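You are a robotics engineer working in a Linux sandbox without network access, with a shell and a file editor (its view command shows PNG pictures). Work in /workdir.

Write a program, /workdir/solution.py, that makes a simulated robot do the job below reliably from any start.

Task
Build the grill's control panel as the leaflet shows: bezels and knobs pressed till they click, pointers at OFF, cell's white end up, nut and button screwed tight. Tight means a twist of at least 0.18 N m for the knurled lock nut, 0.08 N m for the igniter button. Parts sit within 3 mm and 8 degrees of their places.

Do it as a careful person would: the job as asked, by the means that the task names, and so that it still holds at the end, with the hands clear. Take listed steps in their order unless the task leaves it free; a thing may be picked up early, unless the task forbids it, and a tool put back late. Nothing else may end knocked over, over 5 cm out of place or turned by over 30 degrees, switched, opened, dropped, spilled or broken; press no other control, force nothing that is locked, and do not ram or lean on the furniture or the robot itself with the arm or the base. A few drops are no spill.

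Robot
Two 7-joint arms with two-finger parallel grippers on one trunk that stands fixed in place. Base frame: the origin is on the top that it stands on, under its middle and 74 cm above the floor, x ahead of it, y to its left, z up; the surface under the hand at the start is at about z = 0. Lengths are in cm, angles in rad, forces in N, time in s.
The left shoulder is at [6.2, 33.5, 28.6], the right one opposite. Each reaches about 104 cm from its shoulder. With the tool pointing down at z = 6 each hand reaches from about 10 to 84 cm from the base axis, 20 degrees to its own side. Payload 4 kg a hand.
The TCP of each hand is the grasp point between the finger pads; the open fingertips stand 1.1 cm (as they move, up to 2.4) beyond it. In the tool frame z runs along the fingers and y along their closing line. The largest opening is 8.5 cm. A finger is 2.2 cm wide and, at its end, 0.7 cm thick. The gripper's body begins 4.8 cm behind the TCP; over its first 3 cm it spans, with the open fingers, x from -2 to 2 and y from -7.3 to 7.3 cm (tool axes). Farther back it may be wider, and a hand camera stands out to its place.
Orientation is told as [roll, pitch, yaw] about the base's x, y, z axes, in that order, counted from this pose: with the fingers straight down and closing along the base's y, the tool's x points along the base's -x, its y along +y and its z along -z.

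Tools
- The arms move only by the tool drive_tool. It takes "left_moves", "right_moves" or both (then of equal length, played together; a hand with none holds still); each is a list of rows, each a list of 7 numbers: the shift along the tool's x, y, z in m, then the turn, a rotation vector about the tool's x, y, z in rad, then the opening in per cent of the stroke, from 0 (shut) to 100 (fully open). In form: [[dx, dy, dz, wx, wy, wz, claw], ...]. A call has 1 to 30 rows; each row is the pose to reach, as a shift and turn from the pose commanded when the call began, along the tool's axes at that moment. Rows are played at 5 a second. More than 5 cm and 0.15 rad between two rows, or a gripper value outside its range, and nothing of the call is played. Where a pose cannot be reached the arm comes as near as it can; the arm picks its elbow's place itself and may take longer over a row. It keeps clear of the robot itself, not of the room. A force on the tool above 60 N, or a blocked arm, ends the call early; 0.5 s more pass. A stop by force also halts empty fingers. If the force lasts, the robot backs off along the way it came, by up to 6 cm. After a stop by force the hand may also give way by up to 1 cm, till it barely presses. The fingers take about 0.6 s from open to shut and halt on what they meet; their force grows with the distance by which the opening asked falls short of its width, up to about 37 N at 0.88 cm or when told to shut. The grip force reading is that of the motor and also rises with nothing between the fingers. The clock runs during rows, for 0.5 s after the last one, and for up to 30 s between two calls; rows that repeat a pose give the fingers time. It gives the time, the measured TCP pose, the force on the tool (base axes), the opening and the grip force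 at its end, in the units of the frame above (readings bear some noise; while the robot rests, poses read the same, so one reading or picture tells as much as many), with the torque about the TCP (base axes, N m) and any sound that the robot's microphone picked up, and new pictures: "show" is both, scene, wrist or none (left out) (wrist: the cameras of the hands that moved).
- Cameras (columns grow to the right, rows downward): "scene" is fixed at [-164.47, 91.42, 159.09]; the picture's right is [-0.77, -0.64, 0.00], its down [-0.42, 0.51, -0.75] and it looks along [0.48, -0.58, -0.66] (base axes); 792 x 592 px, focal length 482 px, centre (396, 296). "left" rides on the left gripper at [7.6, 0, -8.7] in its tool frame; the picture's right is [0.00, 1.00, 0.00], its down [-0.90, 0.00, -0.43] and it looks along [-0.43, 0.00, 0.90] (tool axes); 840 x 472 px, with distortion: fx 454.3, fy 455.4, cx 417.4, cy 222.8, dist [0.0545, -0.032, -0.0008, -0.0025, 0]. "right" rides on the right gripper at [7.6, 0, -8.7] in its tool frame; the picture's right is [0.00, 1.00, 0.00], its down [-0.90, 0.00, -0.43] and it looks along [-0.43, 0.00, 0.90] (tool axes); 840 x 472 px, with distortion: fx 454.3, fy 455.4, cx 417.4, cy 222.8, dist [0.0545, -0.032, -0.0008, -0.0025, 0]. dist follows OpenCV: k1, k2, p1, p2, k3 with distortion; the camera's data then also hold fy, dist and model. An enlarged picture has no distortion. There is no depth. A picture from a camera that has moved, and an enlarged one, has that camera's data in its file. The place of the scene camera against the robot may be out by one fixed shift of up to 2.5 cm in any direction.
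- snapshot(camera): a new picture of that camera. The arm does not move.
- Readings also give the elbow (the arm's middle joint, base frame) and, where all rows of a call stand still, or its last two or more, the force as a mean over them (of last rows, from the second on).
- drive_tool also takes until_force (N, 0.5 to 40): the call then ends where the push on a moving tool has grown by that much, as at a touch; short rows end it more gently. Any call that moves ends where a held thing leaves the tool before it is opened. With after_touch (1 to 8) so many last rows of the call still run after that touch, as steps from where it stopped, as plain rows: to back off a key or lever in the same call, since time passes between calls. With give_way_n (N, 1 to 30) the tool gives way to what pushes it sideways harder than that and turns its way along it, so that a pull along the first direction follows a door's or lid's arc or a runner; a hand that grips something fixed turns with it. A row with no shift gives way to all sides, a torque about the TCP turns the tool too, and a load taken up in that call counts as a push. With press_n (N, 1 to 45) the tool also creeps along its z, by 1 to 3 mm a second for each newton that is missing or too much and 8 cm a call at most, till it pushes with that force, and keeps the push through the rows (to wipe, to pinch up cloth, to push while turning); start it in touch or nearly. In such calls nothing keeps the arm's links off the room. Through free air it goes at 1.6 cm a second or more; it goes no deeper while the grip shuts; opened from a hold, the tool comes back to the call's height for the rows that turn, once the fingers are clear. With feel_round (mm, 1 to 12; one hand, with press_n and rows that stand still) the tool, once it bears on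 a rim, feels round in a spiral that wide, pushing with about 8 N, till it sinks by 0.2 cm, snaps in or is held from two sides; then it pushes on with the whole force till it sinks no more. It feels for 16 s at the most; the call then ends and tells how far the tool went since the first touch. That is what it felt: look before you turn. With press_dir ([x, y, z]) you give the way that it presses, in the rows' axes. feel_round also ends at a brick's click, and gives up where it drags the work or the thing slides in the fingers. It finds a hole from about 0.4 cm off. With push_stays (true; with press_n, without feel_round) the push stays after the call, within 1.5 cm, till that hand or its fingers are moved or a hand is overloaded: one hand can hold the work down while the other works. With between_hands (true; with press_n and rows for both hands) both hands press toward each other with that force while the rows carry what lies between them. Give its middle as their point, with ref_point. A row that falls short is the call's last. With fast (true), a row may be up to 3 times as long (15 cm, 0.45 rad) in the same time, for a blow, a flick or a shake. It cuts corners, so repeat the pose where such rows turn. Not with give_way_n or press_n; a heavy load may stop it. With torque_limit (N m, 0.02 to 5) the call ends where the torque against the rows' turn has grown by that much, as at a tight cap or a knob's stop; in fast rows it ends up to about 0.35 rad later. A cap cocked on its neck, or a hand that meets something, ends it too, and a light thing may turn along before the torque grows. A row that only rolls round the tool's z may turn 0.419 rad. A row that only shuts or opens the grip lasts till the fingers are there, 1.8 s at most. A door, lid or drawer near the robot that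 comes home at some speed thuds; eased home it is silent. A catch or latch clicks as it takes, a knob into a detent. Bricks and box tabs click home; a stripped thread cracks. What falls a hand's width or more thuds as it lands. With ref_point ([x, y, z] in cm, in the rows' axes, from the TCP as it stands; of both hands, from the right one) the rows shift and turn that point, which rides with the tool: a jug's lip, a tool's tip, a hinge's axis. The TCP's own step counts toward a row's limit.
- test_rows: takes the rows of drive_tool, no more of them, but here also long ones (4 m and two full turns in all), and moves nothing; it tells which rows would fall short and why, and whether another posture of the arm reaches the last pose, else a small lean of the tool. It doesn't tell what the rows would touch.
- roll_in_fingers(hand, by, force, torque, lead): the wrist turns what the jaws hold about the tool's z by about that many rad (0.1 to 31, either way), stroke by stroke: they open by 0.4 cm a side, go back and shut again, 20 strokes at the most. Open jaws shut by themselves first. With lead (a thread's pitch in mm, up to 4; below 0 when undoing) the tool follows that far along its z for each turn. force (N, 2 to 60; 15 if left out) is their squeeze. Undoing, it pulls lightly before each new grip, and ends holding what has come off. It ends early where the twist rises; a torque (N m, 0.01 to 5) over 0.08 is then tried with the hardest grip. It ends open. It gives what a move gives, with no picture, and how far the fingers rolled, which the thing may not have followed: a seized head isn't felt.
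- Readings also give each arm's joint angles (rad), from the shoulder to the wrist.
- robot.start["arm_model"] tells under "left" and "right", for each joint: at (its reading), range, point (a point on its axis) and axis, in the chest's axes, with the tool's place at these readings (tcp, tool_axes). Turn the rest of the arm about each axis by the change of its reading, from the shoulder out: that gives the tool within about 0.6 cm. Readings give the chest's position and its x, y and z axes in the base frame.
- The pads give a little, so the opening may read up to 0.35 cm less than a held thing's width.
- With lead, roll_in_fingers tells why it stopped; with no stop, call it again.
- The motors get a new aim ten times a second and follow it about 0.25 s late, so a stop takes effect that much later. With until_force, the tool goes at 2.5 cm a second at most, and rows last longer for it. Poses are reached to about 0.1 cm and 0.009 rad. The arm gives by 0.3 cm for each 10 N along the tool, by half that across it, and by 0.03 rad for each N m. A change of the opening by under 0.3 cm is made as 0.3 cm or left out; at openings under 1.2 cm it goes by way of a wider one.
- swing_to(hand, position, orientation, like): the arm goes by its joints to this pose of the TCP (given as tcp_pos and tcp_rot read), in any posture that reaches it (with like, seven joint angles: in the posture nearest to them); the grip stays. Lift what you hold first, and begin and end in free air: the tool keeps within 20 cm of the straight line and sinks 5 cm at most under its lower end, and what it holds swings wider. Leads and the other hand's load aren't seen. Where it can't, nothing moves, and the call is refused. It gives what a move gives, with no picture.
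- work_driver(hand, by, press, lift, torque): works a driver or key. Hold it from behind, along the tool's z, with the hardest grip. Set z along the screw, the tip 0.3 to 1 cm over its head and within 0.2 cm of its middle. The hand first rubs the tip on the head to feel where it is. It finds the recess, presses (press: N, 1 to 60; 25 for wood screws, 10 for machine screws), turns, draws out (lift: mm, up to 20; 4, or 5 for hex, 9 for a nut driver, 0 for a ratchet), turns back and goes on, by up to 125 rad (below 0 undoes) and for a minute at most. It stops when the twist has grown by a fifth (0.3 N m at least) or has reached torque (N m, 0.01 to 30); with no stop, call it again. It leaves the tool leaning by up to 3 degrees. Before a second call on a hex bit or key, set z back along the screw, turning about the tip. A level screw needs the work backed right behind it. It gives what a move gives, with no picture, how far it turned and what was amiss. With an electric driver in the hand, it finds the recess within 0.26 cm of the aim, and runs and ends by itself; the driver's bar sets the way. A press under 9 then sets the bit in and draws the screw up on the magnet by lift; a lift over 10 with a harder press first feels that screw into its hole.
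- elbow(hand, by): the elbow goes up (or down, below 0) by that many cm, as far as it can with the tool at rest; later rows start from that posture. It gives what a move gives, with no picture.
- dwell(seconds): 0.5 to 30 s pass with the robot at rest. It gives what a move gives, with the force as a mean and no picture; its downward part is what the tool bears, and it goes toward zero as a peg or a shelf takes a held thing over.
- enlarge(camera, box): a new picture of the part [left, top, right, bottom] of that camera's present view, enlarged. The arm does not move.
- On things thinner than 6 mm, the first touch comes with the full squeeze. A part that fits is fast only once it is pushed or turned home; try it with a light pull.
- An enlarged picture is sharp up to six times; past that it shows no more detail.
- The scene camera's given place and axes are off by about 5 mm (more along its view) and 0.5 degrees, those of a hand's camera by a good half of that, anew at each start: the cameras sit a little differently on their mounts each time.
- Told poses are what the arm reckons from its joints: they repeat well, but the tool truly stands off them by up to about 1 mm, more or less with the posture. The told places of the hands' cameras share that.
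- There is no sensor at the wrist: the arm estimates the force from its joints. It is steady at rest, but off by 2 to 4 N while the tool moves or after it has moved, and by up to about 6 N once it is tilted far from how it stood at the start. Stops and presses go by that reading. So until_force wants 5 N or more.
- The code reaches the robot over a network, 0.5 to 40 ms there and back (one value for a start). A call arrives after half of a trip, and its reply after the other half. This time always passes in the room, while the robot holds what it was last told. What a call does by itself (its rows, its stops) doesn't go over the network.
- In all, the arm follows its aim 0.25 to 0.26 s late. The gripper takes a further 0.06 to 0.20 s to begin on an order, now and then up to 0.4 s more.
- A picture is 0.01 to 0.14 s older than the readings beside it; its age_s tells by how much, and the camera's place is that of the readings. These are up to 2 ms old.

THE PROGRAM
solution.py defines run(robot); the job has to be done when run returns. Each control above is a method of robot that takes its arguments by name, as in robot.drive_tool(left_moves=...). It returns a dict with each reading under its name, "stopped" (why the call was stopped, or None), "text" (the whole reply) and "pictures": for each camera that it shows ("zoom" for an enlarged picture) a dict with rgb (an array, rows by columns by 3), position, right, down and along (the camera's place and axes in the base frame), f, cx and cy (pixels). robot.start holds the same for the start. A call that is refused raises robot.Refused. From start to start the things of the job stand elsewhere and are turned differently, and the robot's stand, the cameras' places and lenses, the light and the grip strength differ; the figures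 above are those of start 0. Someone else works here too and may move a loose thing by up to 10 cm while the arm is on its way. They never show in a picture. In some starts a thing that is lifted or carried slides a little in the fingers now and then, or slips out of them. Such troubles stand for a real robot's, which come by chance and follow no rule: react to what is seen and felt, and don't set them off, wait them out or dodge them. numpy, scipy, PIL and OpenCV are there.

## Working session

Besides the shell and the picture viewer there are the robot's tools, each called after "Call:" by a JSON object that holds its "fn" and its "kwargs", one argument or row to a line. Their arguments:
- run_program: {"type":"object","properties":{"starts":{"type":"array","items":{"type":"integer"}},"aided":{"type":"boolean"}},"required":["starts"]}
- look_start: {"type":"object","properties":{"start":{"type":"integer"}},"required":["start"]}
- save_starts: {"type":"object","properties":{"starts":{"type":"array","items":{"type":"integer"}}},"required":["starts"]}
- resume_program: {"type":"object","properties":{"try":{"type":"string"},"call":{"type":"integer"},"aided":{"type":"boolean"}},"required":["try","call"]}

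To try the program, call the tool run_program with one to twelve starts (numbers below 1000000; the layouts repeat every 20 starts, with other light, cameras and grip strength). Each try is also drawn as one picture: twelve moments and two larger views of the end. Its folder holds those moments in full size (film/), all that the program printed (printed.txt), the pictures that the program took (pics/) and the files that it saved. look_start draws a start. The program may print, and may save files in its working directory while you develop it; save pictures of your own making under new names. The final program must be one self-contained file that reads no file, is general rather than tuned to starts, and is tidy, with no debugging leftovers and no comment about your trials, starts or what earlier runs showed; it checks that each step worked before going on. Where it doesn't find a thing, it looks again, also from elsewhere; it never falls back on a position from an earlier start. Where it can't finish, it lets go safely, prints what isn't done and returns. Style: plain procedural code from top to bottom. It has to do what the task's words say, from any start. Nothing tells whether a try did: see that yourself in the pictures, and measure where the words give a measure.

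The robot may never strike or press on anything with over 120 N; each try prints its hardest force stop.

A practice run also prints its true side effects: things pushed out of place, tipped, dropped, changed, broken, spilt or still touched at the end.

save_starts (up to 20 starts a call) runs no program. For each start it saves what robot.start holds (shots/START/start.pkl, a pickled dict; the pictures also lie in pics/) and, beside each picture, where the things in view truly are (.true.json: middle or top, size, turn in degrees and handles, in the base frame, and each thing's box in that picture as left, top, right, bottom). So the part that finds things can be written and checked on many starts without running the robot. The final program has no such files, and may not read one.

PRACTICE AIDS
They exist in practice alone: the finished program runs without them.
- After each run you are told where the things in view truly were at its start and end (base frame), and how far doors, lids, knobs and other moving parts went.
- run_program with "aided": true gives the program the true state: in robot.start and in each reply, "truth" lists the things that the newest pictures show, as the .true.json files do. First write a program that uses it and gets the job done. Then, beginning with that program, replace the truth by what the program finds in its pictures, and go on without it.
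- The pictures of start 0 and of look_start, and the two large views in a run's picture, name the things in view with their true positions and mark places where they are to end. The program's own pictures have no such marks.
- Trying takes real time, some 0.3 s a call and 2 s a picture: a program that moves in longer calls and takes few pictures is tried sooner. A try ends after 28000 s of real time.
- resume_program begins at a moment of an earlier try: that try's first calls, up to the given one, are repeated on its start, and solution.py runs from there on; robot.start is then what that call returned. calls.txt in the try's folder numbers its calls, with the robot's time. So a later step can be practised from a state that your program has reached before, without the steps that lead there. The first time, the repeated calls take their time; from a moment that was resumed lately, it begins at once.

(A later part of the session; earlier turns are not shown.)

```bash
cd /workdir && cat src/d_vision.py src/e_room.py
```

```text
# ---------------------------------------------------------------- the pictures

def ramp(value, zero, one):
    return np.clip((value - zero) / (one - zero), 0, 1)


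def hues(rgb):
    """Red over green, green over blue, and brightness, all as logarithms."""
    logs = np.log(cv2.GaussianBlur(rgb.astype(np.float32), (0, 0), 0.7) + 4)
    return np.dstack([logs[..., 0] - logs[..., 1], logs[..., 1] - logs[..., 2], logs.mean(2)])


def wood_hue(views):
    """The bench's colour as this camera shows it: the commonest brown in its pictures."""
    seen = np.concatenate([hues(view['rgb'])[:280:4, ::4].reshape(-1, 3) for view in views])
    brown = seen[(seen[:, 0] > 0.12) & (seen[:, 1] > 0.22) & (seen[:, 2] > 3.4)]
    hue = np.median(brown, 0)
    for _ in range(3):
        hue = np.median(brown[np.abs(brown - hue)[:, :2].max(1) < 0.08], 0)
    return hue


def colours(view):
    """How much each pixel looks like each material, judged against the bench's wood."""
    if 'colours' not in view:
        a, b, light = np.moveaxis(hues(view['rgb']) - world['wood'][view['hand']], 2, 0)
        bleached, reddish = -1.35 * a - 1.89 * b, 0.81 * a - 0.58 * b
        grey = ramp(bleached, 0.3, 0.6) * ramp(np.abs(reddish), 0.18, 0.09)
        green = ramp(reddish, -0.12, -0.22) * ramp(a, -0.18, -0.3)
        maps = {'grey': grey, 'white': grey * ramp(light, -0.3, 0.1), 'green': green,
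                'plain': ramp(bleached, 0.6, 0.3) * ramp(np.abs(reddish), 0.25, 0.12),
                'wood': ramp(np.abs(bleached), 0.6, 0.3) * ramp(np.abs(reddish), 0.11, 0.06),
                'brass': ramp(reddish, -0.04, -0.1) * ramp(bleached, 0.75, 0.4) * (1 - green),
                'pale': ramp(bleached, 0.0, 0.5), 'orange': ramp(reddish, 0.04, 0.13), 'red': ramp(reddish, 0.3, 0.5),
                'dark': ramp(light, -0.1, -0.5), 'undark': ramp(light, -1.2, -0.6),
                'black': ramp(light, -0.8, -1.4)}
        view['colours'] = {name: (255 * image).astype(np.uint8) for name, image in maps.items()}
    return view['colours']


def as_view(picture, hand, tool, opening):
    view = {name: picture[name] for name in ('rgb', 'f', 'fy', 'cx', 'cy', 'dist')}
    return dict(view, hand=hand, tool=tool, opening=opening, position=np.array(picture['position'], float),
                axes=np.column_stack([picture['right'], picture['down'], picture['along']]).astype(float))


def look(robot, hand):
    picture = note(robot.snapshot(camera=hand))['pictures'][hand]
    TRUTH.update({(t['name'], tuple(t['centre'])): t for t in world['now'].get('truth', [])})  # dev
    return as_view(picture, hand, measured(hand), reading(hand, 'opening'))


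def camera(view, mount=None):
    """The camera's place and axes, corrected by how it was found to sit on its mount."""
    mount = world['mount'][view['hand']] if mount is None else mount
    return view['position'] + view['axes'] @ mount[:3], view['axes'] @ Rotation.from_rotvec(mount[3:6]).as_matrix()


def project(view, points, mount=None):
    position, axes = camera(view, mount)
    seen = (points - position) @ axes
    depth = np.maximum(seen[..., 2], 1e-3)
    x, y = seen[..., 0] / depth, seen[..., 1] / depth
    k1, k2, p1, p2 = view['dist'][:4]
    r2 = np.minimum(x * x + y * y, 2.0)
    gain = 1 + k1 * r2 + k2 * r2 * r2
    x, y = x * gain + 2 * p1 * x * y + p2 * (r2 + 2 * x * x), y * gain + p1 * (r2 + 2 * y * y) + 2 * p2 * x * y
    return np.stack([view['cx'] + view['f'] * x, view['cy'] + view['fy'] * y], -1)


def shown(view, pixels):
    """Whether these pixels lie in the picture and clear of the fingers."""
    u, v = pixels[..., 0], pixels[..., 1]
    height, width = view['rgb'].shape[:2]
    free = (v < view['cy'] + 34 + 3 * view['opening']) | (np.abs(u - view['cx']) < 16 * view['opening'])
    return free & (u > 2) & (u < width - 3) & (v > 2) & (v < height - 3)


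def sample(image, pixels):
    flat = pixels.reshape(-1, 2).astype(np.float32)
    grid = np.resize(flat, (len(flat) // 1024 + 1, 1024, 2))
    values = cv2.remap(image, grid, None, cv2.INTER_LINEAR, borderMode=cv2.BORDER_REPLICATE)
    return values.reshape(-1, *image.shape[2:])[:len(flat)].reshape(pixels.shape[:-1] + image.shape[2:])


def spread(points, places):
    """The points of a thing for each of its places (x, y, z, yaw)."""
    x, y, z, yaw = np.moveaxis(np.asarray(places, float), -1, 0)[..., None]
    c, s = np.cos(yaw), np.sin(yaw)
    return np.stack([x + c * points[:, 0] - s * points[:, 1], y + s * points[:, 0] + c * points[:, 1], z + points[:, 2]], -1)


def likeness(views, marks, places):
    """From 0 to 1, how well each place shows the marks, in the two views that show them best."""
    scores = np.zeros((len(views), len(places)), np.float32)
    for view, score in zip(views, scores):
        alive = np.flatnonzero(shown(view, project(view, places[:, :3] + [0, 0, marks[0][1][0, 2]])))
        product = np.ones(len(alive))
        for colour, points, enough in marks:
            pixels = project(view, spread(points, places[alive]))
            visible = shown(view, pixels)
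            share = (sample(colours(view)[colour], pixels) * visible).sum(1) / np.maximum(visible.sum(1), 0.5 * len(points))
            product = product * np.minimum(share / 255 / enough, 1) * (0.9 + 0.1 * share / 255)
            alive, product = alive[product > 0.02], product[product > 0.02]
        score[alive] = product ** (2 / len(marks))
    return np.sort(scores, 0)[-2:].mean(0)


def lattice(half, step, turns=(0.0,)):
    axis = np.arange(-half, half + step / 2, step)
    return np.stack(np.meshgrid(axis, axis, 0.0, turns, indexing='ij'), -1).reshape(-1, 4)


def search(views, kind, middle, half, count):
    """The likeliest places of a kind of thing in a square round middle, best first, each with its likeness."""
    round_marks, turned_marks = MARKS[kind]
    places = lattice(half, 0.3) + [*middle[:3], 0.0]
    scores = likeness(views, round_marks, places)
    steps = [(lattice(0.6, 0.3, np.arange(0, TAU, 0.07)), 1.0), (lattice(0.3, 0.1, np.arange(-4, 5) * 0.03), 0.98)]
    found = []
    while len(found) < count and scores.max() > 0.1:
        place = places[scores.argmax()]
        scores[np.linalg.norm(places[:, :2] - place[:2], axis=1) < 2.5] = 0
        for shifts, share in steps if turned_marks else [(lattice(0.6, 0.1), 0.98)]:
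            near = likeness(views, round_marks + turned_marks, place + shifts)
            place = place + (shifts[near.argmax()] if share == 1 else shifts[near >= share * near.max()].mean(0))
        found.append((float(near.max()), place))
    return sorted(found, key=lambda item: -item[0])


def edge_hits(view, outline, reach):
    """For each point of an outline the nearest strong edge across it: where, its normal per cm, and how strong."""
    if 'soft' not in view:
        view['soft'] = cv2.GaussianBlur(np.sqrt(view['rgb'].astype(np.float32) / 255 + 0.01), (0, 0), 0.7)
    pixels = project(view, outline[:, :3])
    along = project(view, outline[:, :3] + 0.01 * outline[:, 3:]) - pixels
    along /= np.linalg.norm(along, axis=1, keepdims=True) + 1e-9
    across = along[:, ::-1] * [-1, 1]
    scale = view['f'] / np.linalg.norm(outline[:, :3].mean(0) - view['position'])
    span = max(1.5, reach * scale)
    offsets = np.arange(-math.ceil(span) - 2, math.ceil(span) + 2.1, 0.5)
    lines = pixels[:, None] + offsets[:, None] * across[:, None]
    profile = sum(sample(view['soft'], lines + k * along[:, None]) for k in (-1.5, 0, 1.5)) / 3
    slope = np.linalg.norm(profile[:, 4:] - profile[:, :-4], axis=2)
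    before, at, after, offsets = slope[:, :-2], slope[:, 1:-1], slope[:, 2:], offsets[3:-3]
    strength = at * (at >= before) * (at >= after)
    best = np.arange(len(outline)), np.argmax(strength * np.exp(-(offsets / span) ** 2), 1)
    bend = np.minimum(before - 2 * at + after, -1e-9)
    offset = offsets[best[1]] + 0.25 * np.clip((before - after)[best] / bend[best], -1, 1)
    return pixels + offset[:, None] * across, across / scale, strength[best] ** 2 / (strength[best] ** 2 + 0.025 ** 2)


def moved(outline, place, axes=np.eye(3)):
    """An outline set at (x, y, z, yaw), or in general at a point with further axes."""
    axes = axes @ turned(place[3])
    return np.hstack([outline[:, :3] @ axes.T + place[:3], outline[:, 3:] @ axes.T])


def fit_outline(view, model, count, reaches=(0.3, 0.15, 0.08), held=False):
    """The changes that lay model(changes) on the picture's edges, and the share of it that then lies on one."""
    changes = np.zeros(count)
    for reach in reaches:
        outline = model(changes)
        hits, normals, strength = edge_hits(view, outline, reach)
        visible = shown(view, hits) | held

        def misses(changes):
            return ((project(view, model(changes)[:, :3]) - hits) * normals).sum(1)

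        for _ in range(3):
            miss = misses(changes)
            slopes = np.column_stack([(misses(changes + nudge) - miss) / 1e-4 for nudge in 1e-4 * np.eye(count)])
            weight = visible * strength / (1 + (miss / (0.4 * reach)) ** 2) ** 2
            changes -= np.linalg.solve(slopes.T @ (slopes * weight[:, None]) + 0.02 * np.eye(count),
                                       slopes.T @ (weight * miss) + 0.02 * changes)
    return changes, float((visible * strength * (np.abs(misses(changes)) < 0.07)).sum() / max(visible.sum(), 12))


def measure(view, kind, guess, half, least=0.45):
    """The exact place of the thing that one close view shows near guess, or None."""
    found = search([view], kind, guess, half, 1)
    if not found or found[0][0] < least:
        return None
    place = found[0][1]
    free = np.eye(4)[[0, 1, 3] if MARKS[kind][1] else [0, 1]]
    changes, share = fit_outline(view, lambda c: moved(OUTLINES[kind], place + c @ free), len(free))
    view['last'] = (found[0][0], share, changes)  # dev
    return place + changes @ free if share > 0.3 else None


def stereo_points(view, others):
    """Points that stand clear of the bench, found by matching one view against its neighbours height by height."""
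    def flat(view):
        lens = np.array([[view['f'], 0, view['cx']], [0, view['fy'], view['cy']], [0, 0, 1]])
        small = lens / [[3], [3], [1]]
        size = (view['rgb'].shape[1] // 3, view['rgb'].shape[0] // 3)
        pixels = np.dstack(cv2.initUndistortRectifyMap(lens, np.array(view['dist']), None, small, size, cv2.CV_32FC1))
        image = sample(np.log(cv2.GaussianBlur(view['rgb'].astype(np.float32), (0, 0), 1.6) + 10), pixels)
        position, axes = camera(view)
        return image - cv2.blur(image, (9, 9)), shown(view, pixels).astype(np.float32), position, axes @ np.linalg.inv(small)

    def local(image):
        return cv2.blur(cv2.transform(image, np.ones((1, 3))), (7, 7))

    image, valid, position, rays = flat(view)
    others = [flat(other) for other in others]
    size, energy = valid.shape[::-1], local(image * image)
    heights = np.arange(0, 29, 0.4)
    match = np.zeros((len(heights), len(others), *valid.shape), np.float32)
    for k, z in enumerate(heights):
        for j, (image2, valid2, position2, rays2) in enumerate(others):
            warp = np.linalg.inv(rays2) @ (rays + np.outer(position - position2, rays[2]) / (z - position[2]))
            moved, seen = (cv2.warpPerspective(a, warp, size, flags=cv2.INTER_LINEAR | cv2.WARP_INVERSE_MAP) for a in (image2, valid2))
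            match[k, j] = 2 * local(image * moved) / (energy + local(moved * moved) + 0.002) * (cv2.blur(seen, (7, 7)) > 0.99)
    match = np.sort(match, 1)[:, -2:].mean(1)
    best = match.argmax(0)
    rival = np.where(np.abs(np.arange(len(heights))[:, None, None] - best) > 4, match, 0).max(0)
    v, u = np.nonzero((match.max(0) > np.maximum(0.6, rival + 0.15)) & (heights[best] > 1.5) & (cv2.blur(valid, (7, 7)) > 0.99))
    directions = np.column_stack([u, v, np.ones(len(u))]) @ rays.T
    return position + directions * ((heights[best[v, u]] - position[2]) / directions[:, 2])[:, None]


# ---------------------------------------------------------------- room for the hands

def posts_of(thing):
    bulk = np.array(BULK[thing['kind']], float)
    return np.column_stack([spread(bulk, thing['place']), bulk[:, 3]])


def obstacles(without=None):
    return np.vstack([world['posts']] + [posts_of(thing) for thing in world['things'] if thing is not without])


def hand_balls(opening):
    """The hand, its camera and the wrist as balls (x, y, z, radius) in the tool's frame."""
    y, tip = opening / 2, fingertip(opening)
    half = [(x, y + 0.35, tip - back, 0.5) for x in (-0.7, 0.7) for back in (0.5, 1.7, 2.9)]
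    half += [(0, y + 1.0, tip - 4.6, 1.4), (0, y + 1.9, tip - 5.4, 1.5), (0, 5.0, -8.0, 1.9)]
    half += [(x, y, -9.8, 1.6) for x, y in ((-3.2, 1.3), (-1.5, 3.2), (1.5, 3.2), (3.2, 1.3))]
    body = [(0, 0, -7, 2.2), (4.5, 0, -12, 3.0), (8.2, 0, -10, 3.2)] + [(0, 0, z, 5.0) for z in (-13, -18, -24, -WRIST)]
    return np.array(half + [(x, -y, z, radius) for x, y, z, radius in half] + body)


def gaps(balls, pose, posts):
    """How far each ball of a hand at this pose is from the nearest post that reaches up to it."""
    centres = balls[:, :3] @ tool_axes(pose).T + pose[:3]
    posts = posts[(np.abs(posts[:, :2] - centres[-1, :2] / 2 - pose[:2] / 2).max(1) < 27)
                  & (posts[:, 2] > (centres[:, 2] - balls[:, 3]).min() - 0.05)]
    if not len(posts):
        return np.full(len(balls), 20.0)
    aside = cdist(centres[:, :2], posts[:, :2]) - posts[:, 3]
    above = np.maximum(centres[:, 2:] - posts[:, 2], 0)
    return np.where(above > 0, np.hypot(np.maximum(aside, 0), above), aside).min(1) - balls[:, 3]


def awkwardness(hand, poses, opening, posts):
    """A cost for working at these poses: for nearness to things and to the ends of the arm's reach."""
    balls, cost = hand_balls(opening), 0.0
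    large = balls[:, 3] > 1
    for pose in poses:
        length = np.linalg.norm(wrist(hand, pose))
        to_stop = abs(wrap(twist(hand, pose)))
        heights = balls[large, :3] @ tool_axes(pose)[2] + pose[2] - balls[large, 3]
        if not 24.6 < length < 72 or to_stop < 0.25 or heights.min() < 0.7:
            return math.inf
        room = gaps(balls, pose, posts)
        if room.min() < -0.4:
            return math.inf
        cost += 3 * (ramp(room[~large], 1.5, -0.4) ** 2).sum() + 20 * ramp(room[large].min(), 3.5, -0.4) ** 3
        cost += 2.5 * ramp(to_stop, 1.1, 0.25) + ramp(length, 27, 24.6) + 4 * ramp(length, 57, 72)
        cost += 3 * ramp(-SIDE[hand] * azimuth(hand, pose), 1.1, 1.7)
    return cost / len(poses)


def route(hand, start, goal, opening, load=None):
    """Poses from start to goal, crossing as low as the hand and its load pass clear of everything."""
    start, goal = np.array(start), wound(hand, goal)
    balls, posts = hand_balls(opening), obstacles(load and load['thing'])
    if load:
        radius = min(BULK[load['thing']['kind']][0][3], 3.0)
        balls = np.vstack([[*load['at'] - [0, 0, radius], radius], balls])
    balls[:, 2] += 1.5
    least = min(gaps(balls, start, posts).min(), gaps(balls, goal, posts).min(), 1.8) - 0.3
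    for z in np.arange(max(start[2], goal[2]), 35, 2.0) if max(start[2], goal[2]) < 35 else [max(start[2], goal[2])]:
        poses = arc(hand, start, goal, z)
        if all(gaps(balls, pose, posts).min() > least for pose in in_steps(poses[0], poses[1:], 3.0)):
            break
    return poses + [goal]


def in_reach(robot, hand, poses, opening):
    try:
        text = robot.test_rows(**rows_to(hand, poses, opening))['text']
    except robot.Refused as why:
        log('test refused', why)  # dev
        return False
    if 'every row is in reach' not in text: log('   test', hand, np.array(poses[-1]), text.split('(', 1)[-1][:70])  # dev
    return 'every row is in reach' in text


def rise(robot, hand):
    move(robot, hand, [raised(here(hand), max(0.0, 32 - here(hand)[2]))], world['opening'][hand])


def ready(robot, hand, goal=None):
    """Brings the hand high over the bench's middle, in the arm's plainest posture, twisted as the goal needs."""
    pose = np.array([43, 16 * SIDE[hand], 32, 0, 0], float)
    pose[3] = azimuth(hand, pose) + (math.pi if goal is None else np.clip(twist(hand, goal), 0.5, TAU - 0.5))
    rise(robot, hand)
    if not swing(robot, hand, pose):
        move(robot, hand, arc(hand, here(hand), pose, 32), world['opening'][hand])
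        swing(robot, hand, pose)


def park(robot, hand):
    spot = wound(hand, [14, 62 * SIDE[hand], HIGH, -SIDE[hand] * TAU / 4, 0])
    rise(robot, hand)
    if here(hand)[0] > 48 or not swing(robot, hand, spot):
        ready(robot, hand)
        swing(robot, hand, spot)
    world['working'] = None


def use(robot, hand, goal=None):
    """Makes this empty hand the working one, with the other out of its way and its joints set for the goal."""
    if world['working'] == OTHER[hand]:
        park(robot, OTHER[hand])
    far_round = goal is not None and abs(twist(hand, goal) - twist(hand, here(hand))) > 1.3
    if world['working'] != hand or far_round or abs(reading(hand, 'joint angles')[2]) > 0.45:
        ready(robot, hand, goal)
    world['working'] = hand


def straighten(robot, hand):
    """Lifts an elbow that has strayed to the side."""
    if abs(reading(hand, 'joint angles')[2]) > 0.45 and abs(here(hand)[4]) < 0.1:
        try:
            note(robot.elbow(hand=hand, by=12))
        except robot.Refused:
            pass


def travel(robot, hand, goal, opening, load=None):
    """Takes the hand over everything to the goal. False if it did not get there."""
    if not load:
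        use(robot, hand, goal)
    way = route(hand, here(hand), goal, opening, load)
    if not (in_reach(robot, hand, way, opening) and move(robot, hand, way, opening)):
        return False
    straighten(robot, hand)
    if abs(reading(hand, 'joint angles')[2]) > 0.7: log('   posture', hand, here(hand), reading(hand, 'joint angles'))  # dev
    return np.linalg.norm(here(hand)[:3] - goal[:3]) < 1.0 and np.abs(wrap(here(hand)[3:] - goal[3:])).max() < 0.1
```

```bash
cd /workdir && cat src/f_survey.py src/g_work.py
```

```text
# ---------------------------------------------------------------- looking the bench over

NEAR_STATIONS = [(20, 62, 0.15), (20, 52, 0.3), (20, 40, 0.445), (22, 24, 0.445), (24, 8, 0.445)]
FAR_STATIONS = [(-5, 60, 0.15), (-1, 48, 0.3), (0, 36, 0.445), (0, 21, 0.445), (0, 6, 0.445)]


def stations(hand, far=None):
    """Poses from which a hand's camera looks down on its half of the bench: the near row, or one at x = far."""
    row = NEAR_STATIONS if far is None else [(far + x, y, pitch) for x, y, pitch in FAR_STATIONS]
    return [np.array([x, y * SIDE[hand], HIGH - (0 if far is None else 3), SIDE[hand] * TAU / 4, pitch]) for x, y, pitch in row]


def look_from(robot, hand, poses):
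    views = []
    for pose in poses:
        pose = wound(hand, pose)
        if views or not swing(robot, hand, pose):
            move(robot, hand, [raised(here(hand), max(0.0, pose[2] - here(hand)[2])), pose], FULL_OPENING)
        views.append(look(robot, hand))
    return views


def find_jig(views):
    found = search(views, 'jig', (28, 0, 0), 40, 6)
    log('jig', [(round(f[0], 2), np.round(f[1], 2).tolist()) for f in found[:2]])  # dev
    return found[0][1] if found and found[0][0] > 0.7 else None


def calibrate(robot, hand, jig, views):
    """Finds how the camera sits on its mount, and where the jig is for this arm, from the manifold's holes."""
    holes = np.array([(x, y, 3.2) for x, y in ROW])
    spots = spread(np.array([(ROW_X, y, 0) for y in (-12, -8.5, 0, 8.5, 12)]), jig)
    x, y, _ = min(spots, key=lambda spot: abs(np.linalg.norm(spot[:2] - shoulder(hand)[:2]) - 44))
    views = list(views)
    for k, twist in enumerate(np.linspace(0.8, TAU - 0.8, 6)):
        pose = np.array([x, y, (19, 13)[k % 2], azimuth(hand, [x, y, 0, 0, 0]) + twist, 0])
        way = arc(hand, here(hand), pose, 32) + [pose] if k == 0 else [pose]
        if in_reach(robot, hand, way, FULL_OPENING) and move(robot, hand, way, FULL_OPENING):
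            views.append(look(robot, hand))
            straighten(robot, hand)
    for half in (1.2, 0.3):
        sightings = []
        for view in views:
            for k, hole in enumerate(spread(holes, jig)):
                place = measure(view, 'hole', hole * [1, 1, 0], half, least=0.6)
                if place is not None:
                    sightings.append((view, k, project(view, place[:3] + [0, 0, 3.2])))
        if len(sightings) < 8:
            raise Unfinished('the ' + hand + ' camera could not be checked against the jig')

        def misses(guess):
            points = spread(holes, [*guess[6:8], 0, guess[8]])
            return np.concatenate([(project(view, points[k], guess[:6]) - pixel) / view['f']
                                   * min(25, np.linalg.norm(points[k] - view['position'])) for view, k, pixel in sightings]
                                  + [0.03 * guess[:3], 2 * guess[3:6]])

        guess = np.array([*world['mount'][hand], *jig[[0, 1, 3]]])
        for loss in ('soft_l1', 'cauchy'):
            guess = least_squares(misses, guess, loss=loss, f_scale=0.05).x
        world['mount'][hand], jig = guess[:6], np.array([*guess[6:8], 0, wrap(guess[8])])
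    log('calibrated', hand, len(sightings), 'median miss', np.median(np.abs(misses(guess))), guess[:3], guess[3:6] * 1000, jig)  # dev
    return jig


def bare_bench(view):
    """The pixels that show plain bench."""
    light = cv2.morphologyEx(hues(view['rgb'])[..., 2], cv2.MORPH_CLOSE, np.ones((5, 5)))
    rough = cv2.morphologyEx(cv2.GaussianBlur(light, (0, 0), 1.0), cv2.MORPH_GRADIENT, np.ones((5, 5)))
    patches, _ = ndimage.label((cv2.medianBlur(colours(view)['wood'], 5) > 200) & (rough < 0.2))
    large = (np.bincount(patches.ravel())[patches] > 4000) & (patches > 0)
    return cv2.erode(large.astype(np.uint8), np.ones((5, 5)))


def map_bench(views, jig):
    """Notes where the bench is bare, and whatever else stands on it or behind it, as posts."""
    corner = np.array([-20, -90, 0])
    cells = np.moveaxis(np.indices((110, 180, 29)), 0, -1) + corner
    clear, hit, votes = np.zeros(cells.shape[:3], bool), np.zeros(cells.shape[:3], bool), np.zeros(cells.shape[:3], int)
    for view in views:
        pixels = project(view, cells)
        clear |= (sample(bare_bench(view), pixels) > 0) & shown(view, pixels)
        others = sorted(views, key=lambda other: np.linalg.norm(other['position'] - view['position']))[1:7]
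        index = np.round(stereo_points(view, others) - corner).astype(int)
        seen = np.zeros_like(hit)
        seen[tuple(index[((index >= 0) & (index < hit.shape)).all(1)].T)] = True
        hit |= seen
        votes += ndimage.binary_dilation(seen)
    low = cells[..., 2] < 7
    solid = hit & (votes >= 2) & (low | ~clear)
    solid &= ndimage.binary_dilation((solid & low).any(2))[..., None]
    tops, bare, xy = (solid * cells[..., 2]).max(2).astype(float), clear[..., 0], cells[:, :, 0, :2]
    known = np.vstack([posts_of(thing) for thing in world['things']])
    apart = (cdist(xy.reshape(-1, 2), known[:, :2]) - known[:, 3]).min(1).reshape(tops.shape)
    tops[(apart < 2.5) & (tops < 11) | (apart < 1.0)] = 0
    # Stereo finds only some of a group of thin uprights, so the whole group counts as high as the highest.
    groups, count = ndimage.label(ndimage.binary_fill_holes((tops > 2) & (xy[..., 0] < jig[0] + 22)))
    highest = np.r_[0, ndimage.maximum(tops, groups, range(1, count + 1))][groups]
    tops = np.where(ndimage.binary_erosion(highest > 11), highest + 0.5, tops)
    # It also misses the tops of the leaflets, which lean back from where they begin to hide the bench.
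    hidden = ndimage.binary_opening(~bare & (apart > 1.0) & (xy[..., 0] > jig[0] + 22), np.ones((7, 9)))
    tops = np.maximum(tops, ndimage.grey_dilation(np.minimum(1.45 * np.cumsum(hidden, 0), 27) * hidden, (1, 3)))
    wall = xy[bare.sum(1) > 10][:, 0, 0].max() + 1
    tops[xy[..., 0] >= wall] = 0
    fixed = [(wall + 1, y, 200, 1.0) for y in range(-110, 110)] + [(0, 0, 70, 3.0), (0, 0, 8, 4.8)]
    fixed += [(*shoulder(hand)[:2], 36, 4.8) for hand in SIDE]
    world['posts'] = np.vstack([np.column_stack([xy[tops > 0], tops[tops > 0], np.zeros((tops > 0).sum())]), fixed])
    bench = ndimage.binary_closing(bare | (apart < 1.0), np.ones((8, 8)))
    world['bare'] = xy[ndimage.binary_erosion(bench, np.ones((9, 9)))].astype(float)
    log('wall', wall, 'posts', len(world['posts']))  # dev
    pickle.dump((tops, bare), open('map.pkl', 'wb'))  # dev


def loose(kind):
    return [thing for thing in world['things'] if thing['kind'] == kind and not thing['built']]


def missing(kind):
    return len(PARTS[kind]['seats']) - sum(thing['kind'] == kind for thing in world['things'])


def enter(kind, place):
    """Lists a part; what the map held there was the part itself."""
    thing, posts = dict(kind=kind, place=place, built=False, failures=0), world['posts']
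    own = posts_of(thing)
    apart = (cdist(posts[:, :2], own[:, :2]) - own[:, 3]).min(1)
    world['posts'] = posts[(apart > 2.0) | (posts[:, 2] > own[:, 2].max() + 3) | (posts[:, 3] > 0)]
    world['things'].append(thing)


def list_things(views, kinds, middle, half):
    """Adds the parts not yet known that the views show, the clearest first."""
    found = [(score, kind, place) for kind in kinds if missing(kind)
             for score, place in search(views, kind, middle, half, 14) if score > (0.8 if kind == 'panel' else 0.4)]
    for score, kind, place in sorted(found, key=lambda item: -item[0]):
        taken = np.vstack([posts_of(thing) for thing in world['things']] + [world['posts'][world['posts'][:, 2] > 9]])
        free = (np.linalg.norm(taken[:, :2] - place[:2], axis=1) > np.maximum(taken[:, 3] + 0.3, 0.8)).all()
        false = any(kind == other and np.linalg.norm(place[:2] - spot) < 2 for other, spot in world['false'])
        if missing(kind) and not false and (free or kind == 'panel'):
            enter(kind, place)
            log('found', kind, score, place, versus_truth(kind, place))  # dev


def survey(robot):
    """Finds the jig, the parts and all that is in the way, and calibrates both hand cameras."""
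    views = {}
    for hand in SIDE:
        x, y, _, yaw, _ = here(hand)
        move(robot, hand, [[min(x, 40), y, 38, yaw, 0], [32, 0.4 * y + 24 * SIDE[hand], HIGH, yaw, 0]], FULL_OPENING)
        swing(robot, hand, wound(hand, [32, 45 * SIDE[hand], HIGH, SIDE[hand] * TAU / 4, 0]))
    for shift in (0, 9):
        for hand in SIDE:
            views[hand] = views.get(hand, []) + look_from(robot, hand, [pose + [shift, 0, 0, 0, 0] for pose in stations(hand)])
            world['wood'][hand] = wood_hue(views[hand])
            park(robot, hand)
        jig = find_jig(views['left'] + views['right'])
        if jig is not None:
            break
    else:
        raise Unfinished('the jig was not found')
    world['far'] = min(jig[0] + 27, 54)
    for hand in SIDE:
        views[hand] += look_from(robot, hand, stations(hand, world['far']))
        ready(robot, hand)
        world['jig'][hand] = calibrate(robot, hand, jig, views[hand])
        park(robot, hand)
    views = views['left'] + views['right']
    world['things'].append(dict(kind='jig', place=world['jig']['left'], built=True))
    list_things(views, ['panel'], (32, jig[1], 0), 62)
    map_bench(views, jig)
    list_things(views, PARTS, (32, jig[1], 0), 62)


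def look_again(robot, kind, near=None):
    """Looks for a missing part: round where it was last known, then over the whole bench from new places."""
    for shift in ((0, 0, 0, 0, 0), (5, 6, -3, 0, 0), (-5, -6, -3, 0, 0)):
        for hand in sorted(SIDE, key=lambda hand: -SIDE[hand] * (1 if near is None else near[1])):
            poses = [pose + shift for pose in stations(hand) + stations(hand, world['far'] - max(shift[0], 0))[::-1]]
            if near is not None and not any(shift):
                poses = [pose for pose in poses if np.linalg.norm(pose[:2] - near[:2] - [0, 6 * SIDE[hand]]) < 27]
            if poses:
                use(robot, hand)
                rise(robot, hand)
                list_things(look_from(robot, hand, poses), [kind], (32, world['jig'][hand][1], 0), 62)
                ready(robot, hand)
            if not missing(kind):
                return


# ---------------------------------------------------------------- planning a grasp

YAWS = np.arange(24) * TAU / 24
TILTS = (0.3, -0.3, 0.5, -0.5, 0.75, -0.75)
HOVER = 9.0


def backed(pose, by):
    return np.array([*(pose[:3] - by * tool_axes(pose)[:, 2]), *pose[3:]])


def grasp_pose(place, grip, yaw, pitch):
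    width, height, x = grip
    tip = spread(np.array([[x, 0, height + 1.1 * abs(math.sin(pitch))]]), place)[0]
    tip[:2] -= math.sin(pitch) * heading(yaw)
    return backed(np.array([*tip, yaw, pitch]), fingertip(width))


def load_of(thing, grip, yaw, pitch):
    """How a thing sits in the hand: its foot in the tool's frame, the pitch that holds it upright, its turn."""
    pose = grasp_pose(thing['place'], grip, yaw, pitch)
    return dict(thing=thing, width=grip[0], at=tool_axes(pose).T @ (thing['place'][:3] - pose[:3]), pitch=pitch,
                turn=thing['place'][3] - yaw)


def holding_pose(load, point, yaw):
    """The pose at which the load stands upright on this point."""
    pose = np.array([*point[:3], yaw, load['pitch']], float)
    pose[:3] -= tool_axes(pose) @ load['at']
    return pose


def seat_place(hand, kind, seat):
    jig = world['jig'][hand]
    return np.array([*spread(np.array([[*seat, PARTS[kind]['z']]]), jig)[0], jig[3]])


def seat_poses(hand, load, seat):
    """The poses that hold the load in its seat, each with its cost, best first."""
    kind = load['thing']['kind']
    place, posts = seat_place(hand, kind, seat), obstacles(load['thing'])
    yaws = place[3] + (np.array(PARTS[kind]['keyed']) - load['turn'] if 'keyed' in PARTS[kind] else YAWS)
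    poses = [holding_pose(load, place, yaw) for yaw in yaws]
    costs = [awkwardness(hand, [pose, raised(pose, HOVER)], load['width'] + 0.9, posts) for pose in poses]
    return [(costs[k], poses[k]) for k in np.argsort(costs) if costs[k] < math.inf]


def spare_poses(hand, load, builder):
    """Poses that set the load on free bench where the building hand gets at it easily, best first."""
    spots, posts = world['bare'][world['bare'][:, 0] > 14][::3], obstacles(load['thing'])
    room = (cdist(spots, posts[:, :2]) - posts[:, 3] - 0.4 * np.minimum(posts[:, 2], 22)).min(1)
    costs = 8 * ramp(room, 7, 1) + 0.03 * np.linalg.norm(spots - load['thing']['place'][:2], axis=1)
    for arm in (hand, builder):
        costs += 0.3 * np.maximum(np.abs(np.linalg.norm(spots - shoulder(arm)[:2], axis=1) - 43) - 9, 0)
    options = []
    for k in np.argsort(costs)[:200:25]:
        for yaw in YAWS[::2]:
            pose = holding_pose(load, [*spots[k], 0], yaw)
            options.append((costs[k] + awkwardness(hand, [pose, backed(pose, HOVER)], load['width'] + 0.9, posts), pose))
    return sorted((option for option in options if option[0] < math.inf), key=lambda option: option[0])


def grasp_options(kind, seat):
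    """Ways to take a part of this kind, best first. With a builder named, it is only moved to where that hand gets it."""
    part, options = PARTS[kind], []
    for thing in loose(kind):
        posts, place = obstacles(thing), thing['place']
        faces = place[3] + np.array(part['faces']) if 'faces' in part else YAWS
        at_seat = {hand: [min([cost for cost, _ in seat_poses(hand, load_of(thing, part['grip'], yaw, 0), seat)] + [math.inf])
                          for yaw in (faces if 'keyed' in part else faces[:1])] for hand in SIDE}
        builder = min(SIDE, key=lambda hand: min(at_seat[hand]))
        grips = [(part['grip'], faces, 0)] + ([(part['handle'], YAWS, 2)] if 'handle' in part else [])
        for hand, (grip, yaws, extra), pitch in itertools.product(SIDE, grips, (0, *TILTS)):
            for yaw, seat_cost in zip(yaws, itertools.cycle(at_seat[hand])):
                pose = grasp_pose(place, grip, yaw, pitch)
                cost = awkwardness(hand, [pose, backed(pose, HOVER)], grip[0] + 1.6, posts)
                cost += 0.3 * (hand != world['working']) + 3 * thing['failures']
                cost += 4 * sum(hand == other and np.abs(pose - tried).max() < 0.6 for other, tried in world['tried'])
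                option = dict(thing=thing, hand=hand, grip=grip, yaw=yaw, pitch=pitch)
                if not extra and not pitch:
                    options.append(dict(option, cost=cost + seat_cost, builder=None))
                if kind != 'panel' or not pitch:
                    options.append(dict(option, cost=cost + min(at_seat[builder]) + 5 + extra + 3 * abs(pitch), builder=builder))
    return sorted((option for option in options if option['cost'] < math.inf), key=lambda option: option['cost'])


def choose(robot, kind, seat):
    """The best way to take a part that the arm can follow from the grasp to the seat."""
    for option in grasp_options(kind, seat)[:80]:
        thing, hand, grip, yaw, pitch = (option[name] for name in ('thing', 'hand', 'grip', 'yaw', 'pitch'))
        pose, load = wound(hand, grasp_pose(thing['place'], grip, yaw, pitch)), load_of(thing, grip, yaw, pitch)
        hover = backed(pose, HOVER)
        use(robot, hand, hover)
        way = route(hand, here(hand), hover, grip[0] + 1.6) + [pose, hover]
        if in_reach(robot, hand, way, grip[0] + 1.6):
            ends = spare_poses(hand, load, option['builder']) if option['builder'] else seat_poses(hand, load, seat)
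            for _, end in ends[:6]:
                end = wound(hand, end)
                if in_reach(robot, hand, way + route(hand, hover, backed(end, HOVER), grip[0], load) + [end], grip[0]):
                    log('choose', kind, seat, hand, 'at', thing['place'], 'yaw', yaw, 'pitch', pitch, 'w', grip[0], 'cost', option['cost'], 'relay' if option['builder'] else '', 'end', end)  # dev
                    return dict(option, end=end)
    return None


# ---------------------------------------------------------------- taking and putting down

def holds(hand, load):
    return abs(reading(hand, 'opening') - load['width']) < min(0.4, 0.5 * load['width'])


def stand_still(robot, hand, opening, rows=2, **options):
    """Works the fingers, or presses, where the hand is."""
    world['opening'][hand] = opening
    return note(robot.drive_tool(**{hand + '_moves': [[0, 0, 0, 0, 0, 0, claw(opening)]] * rows}, **options))


def let_go(robot, hand, width):
    stand_still(robot, hand, width + 0.9)
    move(robot, hand, [backed(here(hand), HOVER)], width + 0.9)


def forget(thing):
    world['things'] = [other for other in world['things'] if other is not thing]
    world['lost'][thing['kind']] = thing['place']


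def sight(robot, hand, thing):
    """Measures a loose thing in a fresh picture. False if it is not where it was thought to be."""
    view = look(robot, hand)
    place = measure(view, thing['kind'], thing['place'], 2.1)
    save('sight_' + thing['kind'], view, kind=thing['kind'], guess=thing['place'], place=place)  # dev
    log('  sight', thing['kind'], place, np.array(view.get('last', (0, 0))[:2]), place is not None and versus_truth(thing['kind'], place, True))  # dev
    if place is None:
        forget(thing)
        world['false'].append((thing['kind'], thing['place'][:2]))
        list_things([view], [thing['kind']], thing['place'] * [1, 1, 0, 0], 13)
        return False
    shift, thing['place'] = np.linalg.norm(place[:2] - thing['place'][:2]), place
    return shift < 1.5


def take(robot, plan):
    """Grips the thing after a last look at it, and lifts it. Gives the load, or None."""
    thing, hand, grip, yaw, pitch = (plan[name] for name in ('thing', 'hand', 'grip', 'yaw', 'pitch'))
    opening, turn = grip[0] + 1.6, yaw - thing['place'][3]
    world['tried'].append((hand, grasp_pose(thing['place'], grip, yaw, pitch)))
    if thing['kind'] == 'panel':
        across = [raised(grasp_pose(thing['place'], (0, 0, ROW_X), thing['place'][3] + side, 0), 21) for side in (0, math.pi)]
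        across = min(across, key=lambda pose: awkwardness(hand, [pose], FULL_OPENING, obstacles()))
        if not (travel(robot, hand, across, FULL_OPENING) and sight(robot, hand, thing)):
            return None
    if not travel(robot, hand, backed(grasp_pose(thing['place'], grip, yaw, pitch), HOVER), opening):
        return None
    if thing['kind'] != 'panel' and not sight(robot, hand, thing):
        return None
    if 'faces' in PARTS[thing['kind']]:
        yaw = thing['place'][3] + turn + (math.pi if abs(wrap(thing['place'][3] + turn - yaw)) > 2 else 0)
    pose = grasp_pose(thing['place'], grip, here(hand)[3] + wrap(yaw - here(hand)[3]), pitch)
    move(robot, hand, [backed(pose, HOVER - 1)], opening)
    if move(robot, hand, [pose], opening, step=0.8, until_force=8) and settle(robot, hand, pose, opening):
        if thing['kind'] == 'panel': save('low_panel', look(robot, hand), kind='panel', place=thing['place'])  # dev
        stand_still(robot, hand, 0)
        load = load_of(thing, grip, yaw, pitch)
        log('  grip', reading(hand, 'opening'), reading(hand, 'grip_force'), here(hand) - pose, reading(hand, 'wrist_force'))  # dev
        if holds(hand, load):
            move(robot, hand, [backed(pose, 1), backed(pose, HOVER + 2 * (thing['kind'] == 'panel'))], 0, step=2.5)
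            if holds(hand, load): as_held(look(robot, hand), load)  # dev
            return load
    thing['failures'] += 1
    let_go(robot, hand, opening - 0.9)
    return None


def as_held(view, load):
    """The load as the picture shows it to sit in the fingers, or None."""
    kind, axes = load['thing']['kind'], tool_axes(view['tool'])

    def changed(changes):
        return dict(load, at=turned(0, changes[3]) @ load['at'] + changes[:3], pitch=load['pitch'] - changes[3],
                    turn=load['turn'] + changes[4])

    def model(changes):
        held = changed(changes)
        return moved(OUTLINES[kind], np.array([*(view['tool'][:3] + axes @ held['at']), held['turn']]),
                     axes @ tool_axes([0, 0, 0, 0, held['pitch']]).T)

    changes, share = fit_outline(view, model, 5, held=True)
    t = [true_place(t, kind) for t in world['now'].get('truth', []) if t['name'] == NAMES[kind]]  # dev
    if t: t = min(t, key=lambda q: np.linalg.norm(q[0][:3] - view['tool'][:3])); log('  truly held', axes.T @ (t[0][:3] - view['tool'][:3]) - load['at'], 'turn', wrap(t[0][3] - view['tool'][3] - load['turn']), 'tilt', t[1])  # dev
    log('  as held', changes, share, 'opening', view['opening'])  # dev
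    save('held_' + kind, view, kind=kind, load={k: v for k, v in load.items() if k != 'thing'}, jig=world['jig'])  # dev
    return load


def set_aside(robot, hand, load, end):
    """Stands the load on the bench at the planned pose."""
    point = end[:3] + tool_axes(end) @ load['at']
    if travel(robot, hand, backed(end, HOVER), 0, load) and holds(hand, load):
        load = as_held(look(robot, hand), load) or load
        pose = holding_pose(load, point, here(hand)[3])
        move(robot, hand, [raised(pose, 1)], 0, step=1.5, until_force=10)
        move(robot, hand, [raised(pose, -0.3)], 0, step=0.2, until_force=6)
        log('  set aside', here(hand) - pose)  # dev
        load['thing']['place'] = np.array([*point[:2], 0, pose[3] + load['turn']])
        let_go(robot, hand, load['width'])


# ---------------------------------------------------------------- building in

TIGHT = {'nut': 0.26, 'button': 0.14}


def seat_seen(view, kind, place):
    """The seat's place as the picture shows it, or as it was known where the picture leaves doubt."""
    if PARTS[kind]['target']:
        outline = OUTLINES[PARTS[kind]['target']]
        changes, share = fit_outline(view, lambda c: moved(outline, place * [1, 1, 0, 1] + [*c, 0, 0]), 2)
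        log('  seat seen', changes, share)  # dev
    return place


def lower_in(robot, hand, load, place, yaw):
    """Lowers the load into its seat, feeling for it if it stands on the rim. True once it is down."""
    part, pose = PARTS[load['thing']['kind']], holding_pose(load, place, yaw)
    above = raised(pose, part['entry'] + 0.5)
    move(robot, hand, [[*pose[:2], here(hand)[2], *pose[3:]]], 0)
    if not move(robot, hand, [above], 0, step=1.5, until_force=10):
        return False
    settle(robot, hand, above, 0)
    move(robot, hand, [raised(pose, -0.2)], 0, step=0.25, until_force=6)
    log('  lowered', here(hand) - pose, reading(hand, 'wrist_force'))  # dev
    for options in ({}, {'feel_round': 4}):
        if here(hand)[2] - pose[2] > part['rest'] and holds(hand, load):
            stand_still(robot, hand, 0, rows=8, press_n=10, **options)
            log('  pressed', options, here(hand) - pose, reading(hand, 'wrist_force'), (world['now']['stopped'] or '')[28:90])  # dev
    return here(hand)[2] - pose[2] < part['rest'] and holds(hand, load)


def screw_tight(robot, hand, kind):
    stand_still(robot, hand, 0, rows=6, press_n=6)
    rolled = 0.0
    for _ in range(5):
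        reply = note(robot.roll_in_fingers(hand=hand, by=20, lead=2, torque=TIGHT[kind]))
        rolled += reply['fingers rolled']
        log('  rolled', reply['fingers rolled'], reply['stopped'], here(hand))  # dev
        if reply['stopped']:
            return 'twist' in reply['stopped']
    return False


def click_home(robot, hand, load):
    """Presses a bezel or knob till it clicks: first in the grip, then on its top."""
    kind, heard, pose = load['thing']['kind'], len(world['heard']), here(hand)
    for force in (14, 22):
        if len(world['heard']) == heard:
            stand_still(robot, hand, 0, rows=6, press_n=force)
            log('  press', force, here(hand) - pose)  # dev
    if len(world['heard']) == heard:
        top, opening = (3.2, 0) if kind == 'knob' else (1.3, 4.4)
        top = pose[2] + (tool_axes(pose) @ load['at'])[2] + top + fingertip(opening)
        stand_still(robot, hand, load['width'] + 0.9)
        move(robot, hand, [[*pose[:2], top + 2.5, pose[3], 0]], load['width'] + 0.9, step=5)
        settle(robot, hand, np.array([*pose[:2], top + 1.5, pose[3], 0]), world['opening'][hand])
        stand_still(robot, hand, opening)
        move(robot, hand, [[*pose[:2], top - 0.8, pose[3], 0]], opening, step=0.25, until_force=6)
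        log('  on top', here(hand)[2] - top)  # dev
        for force in (30, 38, 45):
            if len(world['heard']) == heard:
                stand_still(robot, hand, opening, rows=8, press_n=force)
                log('  press top', force, here(hand)[2] - top)  # dev
        for _ in range(2):
            move(robot, hand, [[*pose[:2], top + 3, pose[3], 0]], opening, step=5)
    return len(world['heard']) > heard


def build_in(robot, hand, load, seat, end):
    """Carries the load to its seat and makes it fast there. True if it is."""
    thing, kind = load['thing'], load['thing']['kind']
    part, place = PARTS[kind], seat_place(hand, kind, seat)
    hover = raised(end, 6)
    if part['target']:
        hover = np.array([*(end[:2] + 3 * heading(end[3])), OUTLINES[part['target']][:, 2].max() + 11, *end[3:]])
    if not (travel(robot, hand, hover, 0, load) and holds(hand, load)):
        return False
    view = look(robot, hand)
    load = as_held(view, load) or load
    place = seat_seen(view, kind, place)
    yaw = here(hand)[3]
    if 'keyed' in part:
        yaw += min((wrap(place[3] + turn - load['turn'] - yaw) for turn in part['keyed']), key=abs)
    if not lower_in(robot, hand, load, place, yaw):
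        move(robot, hand, [raised(here(hand), HOVER)], 0)
        return False
    done = True
    if kind in TIGHT:
        done = screw_tight(robot, hand, kind)
    elif kind in ('bezel', 'knob'):
        done = click_home(robot, hand, load)
    let_go(robot, hand, max(load['width'], reading(hand, 'opening') - 0.9))
    thing['place'], thing['built'] = place, done
    move(robot, hand, [wound(hand, hover)], FULL_OPENING); view = look(robot, hand); save('built_' + kind, view, kind=kind, place=place)  # dev
    log('  built', kind, done, versus_truth(kind, place, True))  # dev
    return done


def fill(robot, kind, seat):
    """Builds one part of this kind into this seat."""
    for _ in range(10):
        if missing(kind) and (not loose(kind) or kind in world['lost']):
            look_again(robot, kind, world['lost'].pop(kind, None))
        if not loose(kind):
            world['false'] = []
            continue
        plan = choose(robot, kind, seat)
        if plan is None:
            raise Unfinished('no hand gets at a ' + kind)
        hand, load = plan['hand'], take(robot, plan)
        if load is None:
            continue
        if plan['builder']:
            set_aside(robot, hand, load, plan['end'])
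        elif build_in(robot, hand, load, seat, plan['end']):
            return
        if world['opening'][hand] == 0:
            log('  TROUBLE', holds(hand, load), here(hand), [t for t in world['now'].get('truth', [])][:0])  # dev
            if holds(hand, load):
                set_aside(robot, hand, load, spare_poses(hand, load, hand)[0][1])
            else:
                load['thing']['place'] = np.array([*here(hand)[:2], 0, 0])
                forget(load['thing'])
                move(robot, hand, [raised(here(hand), max(0, 22 - here(hand)[2]))], FULL_OPENING); save('dropped_' + kind, look(robot, hand), kind=kind); log('  truth', [(t['centre'], t['yaw'], t['tilt']) for t in world['now'].get('truth', []) if t['name'] == NAMES[kind]])  # dev
    raise Unfinished('a ' + kind + ' would not go in')


def run(robot):
    world.update(now={}, heard=[], wood={}, jig={}, working=None, things=[], posts=np.zeros((0, 4)), false=[], lost={}, tried=[],
                 mount={hand: np.zeros(6) for hand in SIDE}, opening={hand: FULL_OPENING for hand in SIDE})
    note(robot.start)
    world['shoulders'] = {hand: np.array(robot.start['arm_model'][hand]['point'][0]) * [1, 1, 0] + robot.start['chest position']
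                          for hand in SIDE}
    steps = [(kind, seat) for kind, part in PARTS.items() for seat in part['seats']]
    try:
        survey(robot)
        while steps:
            fill(robot, *steps[0])
            steps.pop(0)
    except (Unfinished, robot.Refused) as why:
        print('Stopped:', why)
        print('Not done:', ', '.join(kind for kind, _ in steps))
    except Exception: import traceback; log(traceback.format_exc()); print('CRASH')  # dev
    if world['working']:
        park(robot, world['working'])
    log('END', len(steps), 'left')  # dev
```

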